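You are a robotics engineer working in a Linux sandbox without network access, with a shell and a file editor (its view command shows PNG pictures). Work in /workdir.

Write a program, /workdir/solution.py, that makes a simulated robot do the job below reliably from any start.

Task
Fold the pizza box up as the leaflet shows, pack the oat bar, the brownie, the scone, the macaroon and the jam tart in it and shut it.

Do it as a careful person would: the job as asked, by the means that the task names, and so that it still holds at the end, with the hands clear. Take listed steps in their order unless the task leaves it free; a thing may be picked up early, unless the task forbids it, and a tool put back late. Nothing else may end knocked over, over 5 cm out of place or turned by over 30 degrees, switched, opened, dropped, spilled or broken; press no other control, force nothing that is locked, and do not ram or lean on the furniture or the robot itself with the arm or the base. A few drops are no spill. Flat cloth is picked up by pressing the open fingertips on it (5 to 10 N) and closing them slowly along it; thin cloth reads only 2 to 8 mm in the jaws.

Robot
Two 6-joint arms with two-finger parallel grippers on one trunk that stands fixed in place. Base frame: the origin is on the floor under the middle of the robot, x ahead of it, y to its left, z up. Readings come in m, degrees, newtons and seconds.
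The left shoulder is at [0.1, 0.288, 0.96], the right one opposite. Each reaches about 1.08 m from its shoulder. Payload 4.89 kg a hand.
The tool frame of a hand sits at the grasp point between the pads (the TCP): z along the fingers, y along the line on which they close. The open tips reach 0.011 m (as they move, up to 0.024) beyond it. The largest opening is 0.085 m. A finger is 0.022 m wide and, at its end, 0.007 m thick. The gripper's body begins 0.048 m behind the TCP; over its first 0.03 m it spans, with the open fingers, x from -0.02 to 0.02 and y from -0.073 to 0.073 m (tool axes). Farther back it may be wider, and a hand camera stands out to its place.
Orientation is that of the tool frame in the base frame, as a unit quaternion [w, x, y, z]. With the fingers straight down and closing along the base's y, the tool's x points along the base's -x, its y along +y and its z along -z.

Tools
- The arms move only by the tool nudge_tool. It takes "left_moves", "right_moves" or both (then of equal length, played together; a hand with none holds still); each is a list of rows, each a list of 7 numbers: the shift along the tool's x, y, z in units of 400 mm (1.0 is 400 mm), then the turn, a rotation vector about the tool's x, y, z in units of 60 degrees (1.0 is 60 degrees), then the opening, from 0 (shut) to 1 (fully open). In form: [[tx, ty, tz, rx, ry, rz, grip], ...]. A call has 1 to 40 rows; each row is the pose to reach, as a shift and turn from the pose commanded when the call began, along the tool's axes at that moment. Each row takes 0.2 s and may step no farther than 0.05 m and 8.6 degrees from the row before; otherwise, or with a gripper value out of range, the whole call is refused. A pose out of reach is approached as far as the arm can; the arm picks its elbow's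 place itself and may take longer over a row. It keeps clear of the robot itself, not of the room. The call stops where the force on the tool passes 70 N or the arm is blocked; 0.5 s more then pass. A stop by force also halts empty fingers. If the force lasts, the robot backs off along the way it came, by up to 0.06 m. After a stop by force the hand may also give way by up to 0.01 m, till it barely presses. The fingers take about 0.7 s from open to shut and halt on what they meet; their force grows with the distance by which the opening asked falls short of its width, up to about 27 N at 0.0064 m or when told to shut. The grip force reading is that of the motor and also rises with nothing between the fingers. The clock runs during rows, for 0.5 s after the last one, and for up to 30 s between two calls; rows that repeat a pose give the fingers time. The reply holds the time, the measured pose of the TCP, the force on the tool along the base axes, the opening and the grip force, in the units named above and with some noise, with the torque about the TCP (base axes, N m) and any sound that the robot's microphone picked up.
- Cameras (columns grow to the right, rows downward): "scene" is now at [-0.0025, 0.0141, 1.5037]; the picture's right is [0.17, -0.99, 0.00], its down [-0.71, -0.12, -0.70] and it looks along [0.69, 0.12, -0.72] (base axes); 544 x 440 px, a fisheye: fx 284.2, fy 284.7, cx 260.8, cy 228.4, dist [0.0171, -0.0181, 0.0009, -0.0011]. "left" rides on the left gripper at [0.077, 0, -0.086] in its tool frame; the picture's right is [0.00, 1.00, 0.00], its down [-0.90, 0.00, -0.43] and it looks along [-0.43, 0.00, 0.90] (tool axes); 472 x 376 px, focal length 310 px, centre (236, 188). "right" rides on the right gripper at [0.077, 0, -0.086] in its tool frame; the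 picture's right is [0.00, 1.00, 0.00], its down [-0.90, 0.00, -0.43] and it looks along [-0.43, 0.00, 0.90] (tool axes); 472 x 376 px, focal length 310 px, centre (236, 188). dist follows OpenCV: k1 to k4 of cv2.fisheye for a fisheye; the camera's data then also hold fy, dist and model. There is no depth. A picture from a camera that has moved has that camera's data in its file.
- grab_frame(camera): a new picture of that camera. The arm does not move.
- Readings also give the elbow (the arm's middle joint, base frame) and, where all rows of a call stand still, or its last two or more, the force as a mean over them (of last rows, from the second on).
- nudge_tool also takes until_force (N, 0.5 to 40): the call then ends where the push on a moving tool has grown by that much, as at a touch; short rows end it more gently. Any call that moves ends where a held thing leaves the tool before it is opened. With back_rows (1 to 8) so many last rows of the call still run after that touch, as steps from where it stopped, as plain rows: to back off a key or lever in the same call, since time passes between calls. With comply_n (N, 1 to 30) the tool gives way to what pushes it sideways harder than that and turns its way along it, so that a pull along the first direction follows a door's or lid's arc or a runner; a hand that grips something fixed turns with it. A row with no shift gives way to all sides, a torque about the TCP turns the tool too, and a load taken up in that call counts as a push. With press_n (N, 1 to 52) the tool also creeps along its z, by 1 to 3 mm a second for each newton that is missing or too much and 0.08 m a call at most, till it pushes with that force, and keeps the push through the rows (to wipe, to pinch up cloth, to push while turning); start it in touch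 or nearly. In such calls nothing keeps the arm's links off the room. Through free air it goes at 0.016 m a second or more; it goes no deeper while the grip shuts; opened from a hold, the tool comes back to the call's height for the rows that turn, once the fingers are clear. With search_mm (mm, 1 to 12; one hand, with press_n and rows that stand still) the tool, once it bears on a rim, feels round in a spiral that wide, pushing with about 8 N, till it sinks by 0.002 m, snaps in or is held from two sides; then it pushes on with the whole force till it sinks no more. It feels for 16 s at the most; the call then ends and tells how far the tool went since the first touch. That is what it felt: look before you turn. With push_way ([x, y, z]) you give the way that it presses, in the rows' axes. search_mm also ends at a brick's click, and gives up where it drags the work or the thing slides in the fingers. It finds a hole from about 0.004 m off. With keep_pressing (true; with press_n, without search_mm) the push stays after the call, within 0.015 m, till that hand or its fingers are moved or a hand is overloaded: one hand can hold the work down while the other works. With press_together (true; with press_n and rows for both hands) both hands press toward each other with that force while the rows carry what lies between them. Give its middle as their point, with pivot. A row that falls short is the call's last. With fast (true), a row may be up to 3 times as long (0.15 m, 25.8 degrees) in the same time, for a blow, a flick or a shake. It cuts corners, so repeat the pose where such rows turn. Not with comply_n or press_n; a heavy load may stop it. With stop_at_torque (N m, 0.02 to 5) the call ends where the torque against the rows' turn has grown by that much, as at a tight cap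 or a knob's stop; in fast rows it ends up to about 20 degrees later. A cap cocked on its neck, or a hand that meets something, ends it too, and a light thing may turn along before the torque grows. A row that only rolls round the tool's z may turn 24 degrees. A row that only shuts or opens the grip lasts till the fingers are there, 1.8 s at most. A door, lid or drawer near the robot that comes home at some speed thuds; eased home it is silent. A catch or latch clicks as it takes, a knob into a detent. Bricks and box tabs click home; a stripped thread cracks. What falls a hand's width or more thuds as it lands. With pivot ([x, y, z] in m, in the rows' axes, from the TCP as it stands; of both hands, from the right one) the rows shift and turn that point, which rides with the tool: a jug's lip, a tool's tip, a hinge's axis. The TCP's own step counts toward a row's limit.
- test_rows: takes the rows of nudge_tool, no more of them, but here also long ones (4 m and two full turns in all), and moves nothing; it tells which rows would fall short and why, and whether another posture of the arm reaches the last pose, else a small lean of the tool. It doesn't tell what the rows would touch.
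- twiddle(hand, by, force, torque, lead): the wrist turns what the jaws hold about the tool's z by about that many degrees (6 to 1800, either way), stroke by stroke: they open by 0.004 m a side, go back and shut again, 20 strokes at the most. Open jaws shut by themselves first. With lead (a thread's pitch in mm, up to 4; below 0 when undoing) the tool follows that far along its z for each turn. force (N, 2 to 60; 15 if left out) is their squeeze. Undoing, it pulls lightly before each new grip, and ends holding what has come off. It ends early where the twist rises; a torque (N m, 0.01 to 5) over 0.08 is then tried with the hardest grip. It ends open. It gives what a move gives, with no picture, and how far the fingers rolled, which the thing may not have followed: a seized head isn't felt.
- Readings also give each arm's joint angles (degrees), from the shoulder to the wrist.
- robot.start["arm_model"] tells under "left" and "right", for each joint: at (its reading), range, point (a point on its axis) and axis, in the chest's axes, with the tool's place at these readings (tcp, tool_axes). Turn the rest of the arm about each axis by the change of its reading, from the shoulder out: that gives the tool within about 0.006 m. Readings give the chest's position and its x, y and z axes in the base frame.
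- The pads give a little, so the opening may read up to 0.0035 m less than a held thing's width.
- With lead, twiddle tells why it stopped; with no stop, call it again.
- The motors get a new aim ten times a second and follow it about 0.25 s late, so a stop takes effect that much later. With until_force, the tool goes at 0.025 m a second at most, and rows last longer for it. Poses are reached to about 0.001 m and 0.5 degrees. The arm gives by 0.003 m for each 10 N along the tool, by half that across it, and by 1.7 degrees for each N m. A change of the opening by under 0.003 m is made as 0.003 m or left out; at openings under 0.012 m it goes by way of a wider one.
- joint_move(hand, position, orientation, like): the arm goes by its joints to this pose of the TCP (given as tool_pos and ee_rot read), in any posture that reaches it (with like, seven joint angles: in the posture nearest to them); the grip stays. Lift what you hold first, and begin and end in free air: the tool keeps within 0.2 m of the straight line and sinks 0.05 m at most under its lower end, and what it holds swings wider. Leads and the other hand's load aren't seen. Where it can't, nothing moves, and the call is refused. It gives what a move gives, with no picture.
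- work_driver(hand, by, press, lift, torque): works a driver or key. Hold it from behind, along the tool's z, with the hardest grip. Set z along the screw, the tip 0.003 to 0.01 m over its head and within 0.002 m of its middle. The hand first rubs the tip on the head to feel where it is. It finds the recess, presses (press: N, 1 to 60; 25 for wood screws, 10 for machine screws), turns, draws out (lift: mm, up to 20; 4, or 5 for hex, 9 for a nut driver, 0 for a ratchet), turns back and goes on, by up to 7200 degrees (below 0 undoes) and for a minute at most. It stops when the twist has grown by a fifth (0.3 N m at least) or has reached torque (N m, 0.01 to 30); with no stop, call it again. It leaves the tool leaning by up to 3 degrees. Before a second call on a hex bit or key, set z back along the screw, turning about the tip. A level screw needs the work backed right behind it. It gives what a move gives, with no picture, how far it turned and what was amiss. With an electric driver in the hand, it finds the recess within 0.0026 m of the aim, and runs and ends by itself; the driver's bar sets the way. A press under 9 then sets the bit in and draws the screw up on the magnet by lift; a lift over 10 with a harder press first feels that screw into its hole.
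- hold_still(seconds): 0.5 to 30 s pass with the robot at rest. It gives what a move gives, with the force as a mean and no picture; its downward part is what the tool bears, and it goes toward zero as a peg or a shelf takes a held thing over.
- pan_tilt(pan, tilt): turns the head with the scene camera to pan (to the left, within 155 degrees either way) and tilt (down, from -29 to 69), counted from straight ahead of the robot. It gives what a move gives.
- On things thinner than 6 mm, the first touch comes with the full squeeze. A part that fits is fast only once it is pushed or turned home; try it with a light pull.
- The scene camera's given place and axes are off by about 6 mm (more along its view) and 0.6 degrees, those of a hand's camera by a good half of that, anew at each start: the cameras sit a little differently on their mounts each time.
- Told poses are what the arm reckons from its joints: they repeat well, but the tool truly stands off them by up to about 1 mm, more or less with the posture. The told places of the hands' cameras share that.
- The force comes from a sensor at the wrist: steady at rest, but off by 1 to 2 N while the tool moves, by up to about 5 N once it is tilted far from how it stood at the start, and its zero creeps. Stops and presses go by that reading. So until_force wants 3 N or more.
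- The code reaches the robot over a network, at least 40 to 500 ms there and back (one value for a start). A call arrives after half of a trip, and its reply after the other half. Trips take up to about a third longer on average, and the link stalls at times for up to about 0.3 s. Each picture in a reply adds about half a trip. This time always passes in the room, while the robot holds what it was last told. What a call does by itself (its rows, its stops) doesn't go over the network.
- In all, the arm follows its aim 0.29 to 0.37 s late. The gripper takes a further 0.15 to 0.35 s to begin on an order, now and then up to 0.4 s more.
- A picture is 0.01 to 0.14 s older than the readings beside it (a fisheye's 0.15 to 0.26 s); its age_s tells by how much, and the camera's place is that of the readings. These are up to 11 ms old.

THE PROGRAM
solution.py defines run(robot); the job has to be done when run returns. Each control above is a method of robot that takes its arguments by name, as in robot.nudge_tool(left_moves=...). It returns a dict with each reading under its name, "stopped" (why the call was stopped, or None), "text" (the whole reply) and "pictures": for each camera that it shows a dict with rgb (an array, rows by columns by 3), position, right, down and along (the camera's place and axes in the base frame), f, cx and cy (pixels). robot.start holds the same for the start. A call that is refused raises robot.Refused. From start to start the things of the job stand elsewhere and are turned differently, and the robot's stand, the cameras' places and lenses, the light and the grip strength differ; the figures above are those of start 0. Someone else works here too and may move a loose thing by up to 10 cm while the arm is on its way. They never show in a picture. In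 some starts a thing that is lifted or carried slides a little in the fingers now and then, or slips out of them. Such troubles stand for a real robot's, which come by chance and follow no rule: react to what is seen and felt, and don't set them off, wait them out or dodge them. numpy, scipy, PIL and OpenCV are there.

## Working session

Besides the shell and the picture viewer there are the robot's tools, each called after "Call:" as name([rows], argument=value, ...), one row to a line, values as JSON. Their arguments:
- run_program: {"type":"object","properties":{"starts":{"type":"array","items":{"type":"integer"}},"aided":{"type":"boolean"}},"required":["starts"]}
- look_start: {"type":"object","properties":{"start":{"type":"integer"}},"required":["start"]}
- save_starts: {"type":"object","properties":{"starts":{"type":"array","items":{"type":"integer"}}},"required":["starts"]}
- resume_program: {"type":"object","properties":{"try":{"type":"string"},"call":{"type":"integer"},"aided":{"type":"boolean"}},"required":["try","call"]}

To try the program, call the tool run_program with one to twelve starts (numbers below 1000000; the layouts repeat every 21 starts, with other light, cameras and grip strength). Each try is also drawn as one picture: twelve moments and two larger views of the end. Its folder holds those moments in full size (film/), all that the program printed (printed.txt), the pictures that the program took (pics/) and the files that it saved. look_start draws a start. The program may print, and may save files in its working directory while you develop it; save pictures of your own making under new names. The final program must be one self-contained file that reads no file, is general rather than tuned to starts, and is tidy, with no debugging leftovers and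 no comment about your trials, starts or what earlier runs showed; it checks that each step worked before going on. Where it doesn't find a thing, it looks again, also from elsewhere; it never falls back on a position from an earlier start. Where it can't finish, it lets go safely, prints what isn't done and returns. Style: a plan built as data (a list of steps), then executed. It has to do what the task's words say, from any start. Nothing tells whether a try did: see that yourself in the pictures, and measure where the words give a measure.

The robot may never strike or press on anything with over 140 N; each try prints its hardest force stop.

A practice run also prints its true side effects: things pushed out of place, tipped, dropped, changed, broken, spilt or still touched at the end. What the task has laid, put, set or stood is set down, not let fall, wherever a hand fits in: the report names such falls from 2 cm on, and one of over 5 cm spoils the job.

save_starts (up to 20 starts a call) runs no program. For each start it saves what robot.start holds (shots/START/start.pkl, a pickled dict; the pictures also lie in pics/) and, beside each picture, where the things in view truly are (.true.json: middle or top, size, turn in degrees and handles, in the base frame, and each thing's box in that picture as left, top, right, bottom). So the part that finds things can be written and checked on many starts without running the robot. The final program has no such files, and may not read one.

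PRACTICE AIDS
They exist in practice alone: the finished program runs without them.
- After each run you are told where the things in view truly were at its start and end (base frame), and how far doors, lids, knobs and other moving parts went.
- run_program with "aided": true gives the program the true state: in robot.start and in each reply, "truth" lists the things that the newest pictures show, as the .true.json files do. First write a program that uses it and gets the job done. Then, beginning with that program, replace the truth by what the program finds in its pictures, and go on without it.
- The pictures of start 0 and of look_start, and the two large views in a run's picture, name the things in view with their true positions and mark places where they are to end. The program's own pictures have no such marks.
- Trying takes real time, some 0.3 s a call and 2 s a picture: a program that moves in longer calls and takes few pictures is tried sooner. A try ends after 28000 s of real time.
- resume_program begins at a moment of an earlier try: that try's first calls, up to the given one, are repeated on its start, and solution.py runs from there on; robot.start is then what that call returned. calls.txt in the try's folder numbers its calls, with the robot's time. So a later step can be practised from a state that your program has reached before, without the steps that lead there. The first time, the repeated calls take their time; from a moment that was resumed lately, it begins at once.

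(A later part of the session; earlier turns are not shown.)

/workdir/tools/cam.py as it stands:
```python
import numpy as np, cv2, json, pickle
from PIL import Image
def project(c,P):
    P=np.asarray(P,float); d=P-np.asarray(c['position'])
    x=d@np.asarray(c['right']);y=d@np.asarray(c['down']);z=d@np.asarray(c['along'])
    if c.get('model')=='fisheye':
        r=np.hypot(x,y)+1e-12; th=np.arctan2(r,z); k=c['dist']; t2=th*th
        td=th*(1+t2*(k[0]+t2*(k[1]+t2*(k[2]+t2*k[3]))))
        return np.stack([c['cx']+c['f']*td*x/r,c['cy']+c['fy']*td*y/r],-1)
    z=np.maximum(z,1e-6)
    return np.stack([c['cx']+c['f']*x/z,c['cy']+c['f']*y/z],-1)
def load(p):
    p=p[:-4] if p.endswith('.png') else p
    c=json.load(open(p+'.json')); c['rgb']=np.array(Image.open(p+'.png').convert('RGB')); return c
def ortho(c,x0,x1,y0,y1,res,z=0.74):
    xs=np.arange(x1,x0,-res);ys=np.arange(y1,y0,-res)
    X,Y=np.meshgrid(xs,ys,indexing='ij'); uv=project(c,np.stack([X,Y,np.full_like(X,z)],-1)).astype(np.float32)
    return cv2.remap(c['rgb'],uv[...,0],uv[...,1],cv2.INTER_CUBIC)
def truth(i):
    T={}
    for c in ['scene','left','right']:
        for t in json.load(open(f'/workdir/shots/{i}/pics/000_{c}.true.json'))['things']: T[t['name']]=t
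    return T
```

```bash
cd /workdir; cat tools/m2.py; cat src/d_fold.py
```

```text
"""Kinematic dry run of the whole plan: real scene picture for the room, perfect looks."""
import sys; sys.path.insert(0,'/workdir/tools')
from mock import *
from cam import truth
import io,contextlib
def go(i,verbose):
    S=load(); X,Y,Z=np.eye(3); r=Mock(i); T=truth(i); S.TRUTH.update(T)
    arms0=np.vstack([S.balls(h,S.Rig(r).aim[h]) for h in S.HANDS]); scene=S.View('scene',r.start['pictures']['scene'],arms0,np.zeros(8))
    b=T['pizza box']; true=S.Carton([*b['centre'][:2],0.74],(b['yaw'])%360-180)
    S.head_view=lambda cell,p:scene; S.search_carton=lambda *a:(0.2,true)
    S.fit_carton=lambda c,*a,**k:(c,[]); S.Cell.view=lambda s,c:scene; S.likeness=lambda *a:None; S.note=(lambda *a:print(*a) if a[0]=='lid' else None)
    ft=S.find_table
    def table(v,c):
        t=ft(v,c); L=max(t.length,1.18) if i%21 in(3,16,17,19,14) else t.length
        if i%21==3: return S.Table(t.corner+t.R[:,1]*(t.length+0.1-1.18),t.inward,1.18,t.depth)
        return t._replace(length=L)
    S.find_table=table; S.feel_table=(lambda f:lambda c:(f(c),0.74)[1])(S.feel_table)
    counts=[]
    def fit(s,view,watch):
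        h=s.last; v=s.foresee(h,s.rig.aim[h]); a,b=s.telling(s.carton,v,S.contour(s.carton,v)); counts.append((int(a.sum()),int(b.sum()))); return True
    S.Cell.fit=fit; S.Cell.glance=lambda s,h:None
    tr=S.Cell.travel
    def travel(s,h,g): s.last=h; tr(s,h,g)
    S.Cell.travel=travel
    P={n:S.Pastry(np.array([*T[n]['centre'][:2],0.75]),T[n]['yaw']) for n in S.PASTRIES}
    def spot(cell,h): cell.pastries=dict(P); return P
    S.spot_pastries=spot; S.fit_pastry=lambda v,k,a,f:(1,[p for p in P.values() if np.allclose(p.foot,f)][0]); S.Rig.grip_force=lambda s,h:2; S.probe=lambda *a:None; mp=S.move_pastry
    def move_pastry(cell,n,sl):
        s=mp(cell,n,sl); k=S.PASTRIES[n]; P[n]=S.Pastry(s,cell.carton.yaw+k.heading); d=np.linalg.norm(s-cell.carton.at(*k.slot,0.003))
        if d>0.001: print(i,n,'slot off',d)
        return s
    S.move_pastry=move_pastry
    nudge=r.nudge_tool
    def nud(until_force=None,**k):
        rows=k.get('left_moves') or k.get('right_moves'); h='left' if 'left_moves' in k else 'right'
        fn=[f.function for f in __import__('inspect').stack(0)[1:5]]
        touch=until_force and ('lift_edge' in fn or 'feel_table' in fn) and 'together' not in fn and 'hold' not in fn
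        z0=r.P[h][0].copy(); out=nudge(until_force=until_force if touch else None,**k)
        if not k.get('press_n'):
            f=np.array([0,0,0.])
            if fn[0]=='move' and fn[1] in ('along_arc','push_over','raise_front','raise_lid') and not touch and (fn[1]!='raise_lid' or len(rows)>15): f=np.array([0,0,9.])
            r.f[h]=list(f); out=r.read(out['stopped'])
        elif k['press_n']>=50: out['text']='heard: click, click'
        elif k['press_n']==22: r.P[h][0]=r.P[h][0]-0.005*Z; out=r.read()
        if 'roll_wall' in fn: out[h+'_gripper_width']=0.0092
        out[h+'_finger_force']=3
        return out
    r.nudge_tool=nud
    info=[]; team=S.Cell.team
    def team2(s,*a):
        o,hold,body=team(s,*a); sw=np.vstack(S.sweep(o.hand,o.poses)); info.append(f"{o.hand[0]}{o.choice}{'H' if hold else 'k'}{S.ball_gap(sw,body)*1000:.0f}"); return o,hold,body
    S.Cell.team=team2; alone=S.Cell.alone
    def alone2(s,st,ch,blocks=(),without=()):
        o=alone(s,st,ch,blocks,without); g=min(s.room_gap(b,blocks,without) for b in S.sweep(o.hand,o.poses)); info.append(f"{o.hand[0]}{o.choice[-6:]}g{g*1000:.0f}"); return o
    S.Cell.alone=alone2
    cell=S.Cell(r); t0=time.time()
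    import os; J=os.environ.get('JIT'); rng=np.random.default_rng(int(J or 0)*100+i)
    if J:
        fb=S.find_board; db=np.r_[rng.uniform(-0.012,0.012,2),0]; S.find_board=lambda *a:(lambda b:b._replace(centre=b.centre+db))(fb(*a))
    import os,pickle
    FROM=os.environ.get('FROM'); f=f'/tmp/m2_{i}.pkl'; snaps=pickle.load(open(f,'rb')) if FROM else {}
    for st in S.PLAN:
        if FROM:
            if not st.says.startswith(FROM): continue
            FROM=None; d,PP,P0=snaps[st.says]; S.restore(cell,d); r.P=PP; cell.rig.reading=r.read(); P.update({k:S.Pastry(*v) for k,v in P0.items()})
            if os.environ.get('DIAG'): exec(open(os.environ['DIAG']).read(),{**vars(S),'cell':cell,'S':S,'P':P,'st':st,'i':i}); return
        import copy; snaps[st.says]=(S.snapshot(cell),copy.deepcopy(r.P),{k:tuple(v) for k,v in P.items()}); pickle.dump(snaps,open(f,'wb'))
        t1=time.time(); info.clear(); n=len(counts)
        try: st.action(cell,*st.arguments)
        except S.Failed as e: print(i,'FAILED',st.says,e,info); return
        if J and st.action is S.slide: cell.carton=cell.carton.placed(cell.carton.centre+np.r_[rng.uniform(-0.005,0.005,2),0],cell.carton.yaw+rng.uniform(-1.5,1.5))
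        if verbose: print(f"T{r.t:.0f} cpu{time.time()-t1:.1f}",st.says,*info,counts[n:])
    print(i,'ok sim',round(r.t),'calls',r.n,'cpu',round(time.time()-t0),'looks',len(counts),'weakest',sorted(counts,key=min)[:3])
for a in sys.argv[1:]: go(int(a.rstrip('v')),a.endswith('v'))


# ---------------------------------------------------------------- folding the tray

GIVE = 0.00036     # how far the arm yields sideways, in m for each N
KEEPS = 0.59       # the share of a fold that stays once the card has sprung back
TABS = 2           # on the inner wall; each clicks as it enters its slot
FLIPS = (1, -1)


def finger_axes(out, outward, sideways, flip):
    """Tool axes that turn the shut fingers' narrow side toward a crease, and their cost."""
    z = -Z - out * math.tan(math.radians(outward)) - cross(Z, out) * math.tan(math.radians(sideways))
    return axes(z, flip * out), 0.0004 * abs(outward) + 0.0003 * abs(sideways)


def lift_edge(cell, name, alongs, spots, to=55):
    """Pry a flat panel off the table: push on its edge toward the crease and take it up by friction."""
    rig, length = cell.rig, PANELS[name].length

    def stroke(carton, along, *lean):
        crease, out, _ = carton.crease(name, along)
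        R, cost = finger_axes(out, *lean)
        sideways = cross(Z, out)
        edge = crease + out * length - Z * CARD / 2 - sideways * (R[:, 2] @ sideways) * tip_depth(0)
        pose = Pose(edge + out * tip_reach(R, -out) + Z * tip_reach(R, -Z), R)
        return 2 * cost + 0.001 * alongs.index(along), [
            pose.shifted(0.008 * out + 0.08 * Z), pose.shifted(0.008 * out), pose.shifted(length * (swing(out, Z, to)[0] - out))]

    hand, _, poses = cell.together(stroke, [alongs, (0, -8, 5), (0, -12, 12, -24, 24, -34, 34), FLIPS], spots,
                                   with_children(name), [{name: to}])
    out = cell.carton.crease(name)[1]

    def along_arc(start, radius, angles, **options):
        rig.move(hand, [start.shifted(radius * (swing(out, Z, a)[0] - out)) for a in angles], **options)
        return (rig.force(hand) - idle) @ swing(out, Z, angles[-1])[0]

    for below in (0.005, 0.0, 0.005, 0.0):
        rig.move(hand, [poses[1].shifted(0.006 * Z)], step=0.025)
        if rig.shift(hand, -0.011 * Z, step=0.001, until_force=4):
            rig.shift(hand, 0.0004 * Z, dwell=1)
        else:
            rig.shift(hand, (0.005 - below) * Z, dwell=1)
        idle = rig.force(hand)
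        if not rig.shift(hand, -0.016 * out, step=0.001, until_force=4):
            raise Failed(f"the edge of the {name} was not felt")
        rig.shift(hand, -13 * GIVE * out - 0.0012 * Z, step=0.002, dwell=2)
        push = (rig.force(hand) - idle) @ out
        rig.shift(hand, -(17 - push) * GIVE * out, step=0.002, dwell=2)
        start = rig.aim[hand]
        radius = length - (rig.place(hand) - start.p) @ out
        borne = along_arc(start, radius, (5, 11, 18, 25), dwell=1)
        note("pried", name, hand, round(push, 1), round(borne, 1))
        if borne > 3:
            more = max(14 - borne, 0) * GIVE
            borne = along_arc(start.shifted(-more * out), radius - more, np.linspace(30, to, 6), dwell=7)
            note("lifted", round(borne, 1))
        rig.shift(hand, 0.025 * out + 0.005 * Z, step=0.02)
        if borne > 3:
            cell.rise(hand)
            cell.carton = cell.carton.folded({name: 20})
            return
        rig.settle(hand)
    raise Failed(f"the {name} did not come up with the finger")


def behind_panel(R, crease, out, length, angle, lap, table):
    """The pose in which the shut fingers bear on the outer face of a panel that stands at this angle."""
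    away, face = swing(out, Z, angle)
    up, along = -R[:, 2], cross(Z, out)
    up = unit(up - along * (up @ along))
    point = crease + length * away - face * CARD / 2 - lap * (up if up @ face > 0 else away)
    corners = tip_corners(R)
    p = point - corners[np.argmax(corners @ (face - out if angle < 90 else face))]
    p -= along * ((p + R[:, 2] * tip_depth(0) - crease) @ along)
    p[2] = max(p[2], table + CARD / 2 + tip_reach(R, -Z))
    return Pose(p, R)


def push_over(cell, name, alongs, spots, to):
    """Push a lifted panel well past the upright and keep it there, so that it springs back to about upright."""
    rig, begin = cell.rig, np.clip(cell.carton.angles[name] - 12, 8, 45)

    def arc(carton, along, R, angles):
        crease, out, _ = carton.crease(name, along)
        return [behind_panel(R, crease, out, PANELS[name].length, a, 0.01, cell.top) for a in angles]

    def stroke(carton, along, *lean):
        out = carton.crease(name)[1]
        R, cost = finger_axes(out, *lean)
        poses = arc(carton, along, R, (begin, 60, 90, 115, to))
        first = poses[0].shifted(0.008 * out)
        return cost + 0.001 * alongs.index(along), [first.shifted(0.075 * Z), first, *poses, poses[2].shifted(0.05 * Z)]

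    hand, (along, *_), poses = cell.together(stroke, [alongs, (0, -12, 15, 28), (0, -15, 15, -28, 28), FLIPS], spots,
                                             with_children(name), either(name, 60, 90, 115, to))
    idle = rig.force(hand)
    rig.move(hand, [poses[1], *arc(cell.carton, along, poses[0].R, np.arange(to, begin, -5)[::-1])], step=0.02, dwell=1)
    borne = np.linalg.norm(rig.force(hand) - idle)
    note("pushed", name, hand, round(borne, 1))
    probe(cell)
    rig.wait(9)
    rig.move(hand, arc(cell.carton, along, poses[0].R, np.arange(to, 69, -8)), step=0.025)
    cell.rise(hand)
    cell.carton = cell.carton.folded({name: KEEPS * (to - 4) if borne > 1.8 else 0})


def fold_up(cell, name, alongs, spots, rest, least):
    """Fold a panel that lies on the table so that it comes to rest at an angle, and no lower than least."""
    to = 4 + rest / KEEPS
    for _ in range(3):
        if cell.carton.angles[name] < 12:
            lift_edge(cell, name, alongs, spots)
        push_over(cell, name, alongs, spots, to)
        cell.look(focus=(0, np.clip(spots[0][1], -0.16, 0)), watch=either(name, 68, 50, 20, 0))
        if cell.carton.angles[name] > least:
            return
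        to = min(to + min(rest - cell.carton.angles[name], 4) / KEEPS, 166)
    raise Failed(f"the {name} does not stay up")


def fold_ear(cell, name, spots, to):
    """Pinch an ear from above and turn it about its crease."""
    rig, side, now = cell.rig, PANELS[name].parent, cell.carton.angles[name]

    def pinch(carton, angle, flip, lean, grip=0.0, over=0.0):
        upright = carton.folded({side: np.clip(carton.angles[side], 86, 89.5)})
        crease, out, inner = upright.crease(name)
        up, away = upright.plate(side)[2], swing(out, inner, angle)[0]
        wrist = swing(up, away, lean)[0]
        return Pose(crease + 0.038 * away + (0.013 + over) * up + tip_depth(0) * wrist, axes(-wrist, flip * away), grip)

    def stroke(carton, *grasp):
        return 0.0008 * abs(grasp[1]), [pinch(carton, now, *grasp, 0.55, 0.045), pinch(carton, now, *grasp, 0.55),
                                        *(pinch(carton, a, *grasp) for a in (45, 80, 115, to)),
                                        pinch(carton, 92, *grasp, 0.25, 0.045)]

    hand, grasp, poses = cell.together(stroke, [FLIPS, (0, -8, 8, -16, 16)], spots, with_children(side),
                                       either(name, now, 90, to))
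    if rig.move(hand, [poses[1]], step=0.005, until_force=6):
        raise Failed(f"the fingers came down on the {name}")
    rig.grip(hand, 0)
    if not 0.001 < rig.width(hand) < 0.006:
        raise Failed(f"the {name} is not between the fingers")
    rig.move(hand, [pinch(cell.carton, a, *grasp) for a in np.linspace(now, to, 20)])
    note("ear", name, hand, rig.width(hand), rig.force(hand))
    probe(cell)
    rig.wait(9)
    held = 0.001 < rig.width(hand) < 0.006
    rig.move(hand, [pinch(cell.carton, a, *grasp) for a in np.linspace(to, 92, 9)])
    rig.grip(hand, 0.25)
    rig.move(hand, [poses[-1]], step=0.025)
    if not held:
        raise Failed(f"the {name} slipped out of the fingers")
    cell.carton = cell.carton.folded({name: KEEPS * to})


def wall_state(wall, roll):
    return {"front wall": wall, "wall top": roll / 3, "inner wall": roll * 2 / 3}


FRONT = [*with_children("front wall"), "near front ear", "far front ear"]


def raise_front(cell, spots):
    """Get under the inner wall, stand the front wall up against the ears and start the roll."""
    rig = cell.rig
    states = [(0, 16), (10, 20), (20, 22), (35, 24), (50, 25), (65, 25), (80, 25), (90, 30), (91, 50), (91, 70), (91, 90)]
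    if cell.carton.angles["inner wall"] < 12:
        lift_edge(cell, "inner wall", (0,), spots)

    def arc(carton, R):
        return [behind_panel(R, carton.folded(wall_state(wall, roll)).crease("inner wall")[0], carton.y,
                             PANELS["inner wall"].length, wall + roll, 0.012, cell.top) for wall, roll in states]

    def stroke(carton, outward, *lean):
        R, cost = finger_axes(carton.y, outward, *lean)
        poses = arc(carton, R)
        first = poses[0].shifted(0.012 * carton.y)
        return cost - 0.0008 * outward, [first.shifted(0.08 * Z), first, *poses[::2], poses[-1].shifted(0.06 * Z)]

    hand, _, poses = cell.together(stroke, [(22, 10), (0, -15, 15, -28, 28), FLIPS], spots, FRONT,
                                   [wall_state(*state) for state in states[::3]])
    way, idle = arc(cell.carton, poses[0].R), rig.force(hand)
    rig.move(hand, [poses[1]], step=0.025)
    rig.move(hand, way, step=0.006, dwell=1)
    borne = np.linalg.norm(rig.force(hand) - idle)
    note("front", hand, round(borne, 1))
    probe(cell)
    rig.move(hand, [*way[-2:3:-1], way[4].shifted(0.02 * cell.carton.y + 0.03 * Z)], step=0.02)
    cell.rise(hand)
    if borne < 2:
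        raise Failed("the front wall was not felt")
    cell.carton = cell.carton.folded(wall_state(49, 36))


def top_press(carton, x, lean, back, roll):
    """A push down on the top of the front wall with the shut fingertips."""
    R = axes(turn(carton.x, back) @ leaning(carton.x, lean), turn(Z, roll) @ carton.y)
    corners = tip_corners(R)
    lowest = corners[corners[:, 2] < corners[:, 2].min() + 0.004].mean(0)
    pose = Pose(carton.at(x, 0.092, 0.05) - lowest * [1, 1, 0] + Z * tip_reach(R, -Z), R)
    return 0.0001 * abs(lean) + 0.0004 * abs(back) + 0.002 * (roll % 180 > 0), [pose.shifted(0.05 * Z), pose]


def roll_wall(cell, spots):
    """Roll the inner wall over with one finger while the other backs the front wall, squeeze it and click it home."""
    rig, wide = cell.rig, 0.47

    def astride(carton, R, x, y, z, grip):
        """Fingers on both sides of the front wall, the outer pad at y and the tips at height z."""
        tips = carton.at(x, y - grip * STROKE / 2, z)
        return Pose(tips - carton.x * (R[:, 2] @ carton.x) * tip_depth(grip) + Z * tip_reach(R, -Z, grip), R, grip)

    def on_inner_wall(carton, R, x, wall, roll):
        point, _, away, face = carton.folded(wall_state(wall, roll)).plate("inner wall")
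        touch = point + 0.032 * away - face * CARD / 2 - carton.centre
        return astride(carton, R, x, touch @ carton.y + 0.007 + wide * STROKE, touch[2], wide)

    def presses(hand, pinch):
        """The other hand's pushes on the wall's top that keep clear of this hand's pinch."""
        body = balls(hand, pinch)
        gaps = [(score, option, ball_gap(swept, body)) for score, option, swept in tops[OTHER[hand]]]
        return sorted(((score + 1.5 * min(gap, ROOMY), option) for score, option, gap in gaps if gap > 0.005),
                      key=lambda entry: -entry[0])

    def stroke(carton, x, lean, flip):
        R = axes(leaning(carton.x, lean), flip * carton.x)
        first = on_inner_wall(carton, R, x, 45, 40).shifted(0.01 * carton.y)
        pinch = astride(carton, R, x, 0.099, 0.013, 0.14)
        helped = [presses(hand, pinch) for hand in HANDS if roll_of(hand, pinch) is not None]
        cost = 0.0005 * abs(lean) - min((found[0][0] if found else -1 for found in helped), default=-1)
        return cost, [first.shifted(0.03 * Z), first, on_inner_wall(carton, R, x, 90, 70),
                      astride(carton, R, x, 0.0995, 0.026, wide), pinch]

    places = [x for x in (-0.07, -0.048, 0.048, 0.07) if cell.table.local(cell.carton.at(x, 0.09))[0] > 0.005]
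    tops = {hand: cell.rank(cell.options(top_press, [places, (0, -15, 15, -28, 28, -40, 40), (0, -10, 10), (0, 90, 180, 270)],
                                         [hand]), []) for hand in HANDS}
    hand, (x, _, _), poses = cell.together(stroke, [(0.04, 0.02, -0.02), (0, -12, 12), FLIPS], spots, FRONT,
                                           [wall_state(90, 90)])
    carton, R, helpers = cell.carton, poses[0].R, presses(hand, poses[-1])
    if not helpers:
        raise Failed("the other hand cannot get at the wall's top")
    rig.move(hand, [poses[1], *(on_inner_wall(carton, R, x, *s) for s in ((55, 50), (70, 55), (85, 60), (90, 70)))], step=0.008)
    rig.move(hand, [astride(carton, R, x, 0.0995, z, wide) for z in (0.055, 0.026)], step=0.003, dwell=2)
    rig.move(hand, [astride(carton, R, x, 0.099, 0.026, grip) for grip in np.linspace(wide, 0.14, 22)], dwell=4)
    rig.move(hand, [poses[-1]], step=0.004)
    rig.grip(hand, 0)
    note("rolled", hand, x, rig.width(hand), rig.force(hand))
    probe(cell)
    cell.carton = carton.folded(wall_state(90, 180))
    try:
        if not 0.007 < rig.width(hand) < 0.012:
            raise Failed("the inner wall did not roll over")
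        click_home(cell, hand, helpers[0][1].choice)
    except Failed:
        if rig.clicks < TABS:
            cell.carton = carton.folded(wall_state(51, 100))
            raise
    finally:
        rig.grip(hand, 0.4)
        cell.rise(hand)
    walls = ("near side", "far side", "near front ear", "far front ear", *with_children("front wall"))
    cell.carton = carton.folded(dict.fromkeys(walls, 90.0))


def click_home(cell, pinching, choice):
    """Push the top of the pinched front wall down, and ease the pinch, until its tabs are in their slots."""
    rig, hand = cell.rig, OTHER[pinching]
    above, pose = top_press(cell.carton, *choice)[1]
    cell.let_go()
    cell.join(hand, above)
    rig.move(hand, [pose.shifted(0.008 * Z)], step=0.02)
    try:
        for grip, newtons in ((0, 30), (0, 50), (0.125, 52), (0.125, 15), (0, 52), (0.125, 52)):
            rig.grip(pinching, grip, dwell=2)
            if grip and rig.clicks >= TABS:
                break
            rig.press(hand, newtons, keep_pressing=True)
            note("top", grip, newtons, rig.place(hand)[2] - pose.p[2], rig.width(pinching), rig.clicks)
    finally:
        rig.shift(hand, 0.05 * Z, step=0.015)
    if rig.clicks < TABS:
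        raise Failed("the tabs did not click home")
```

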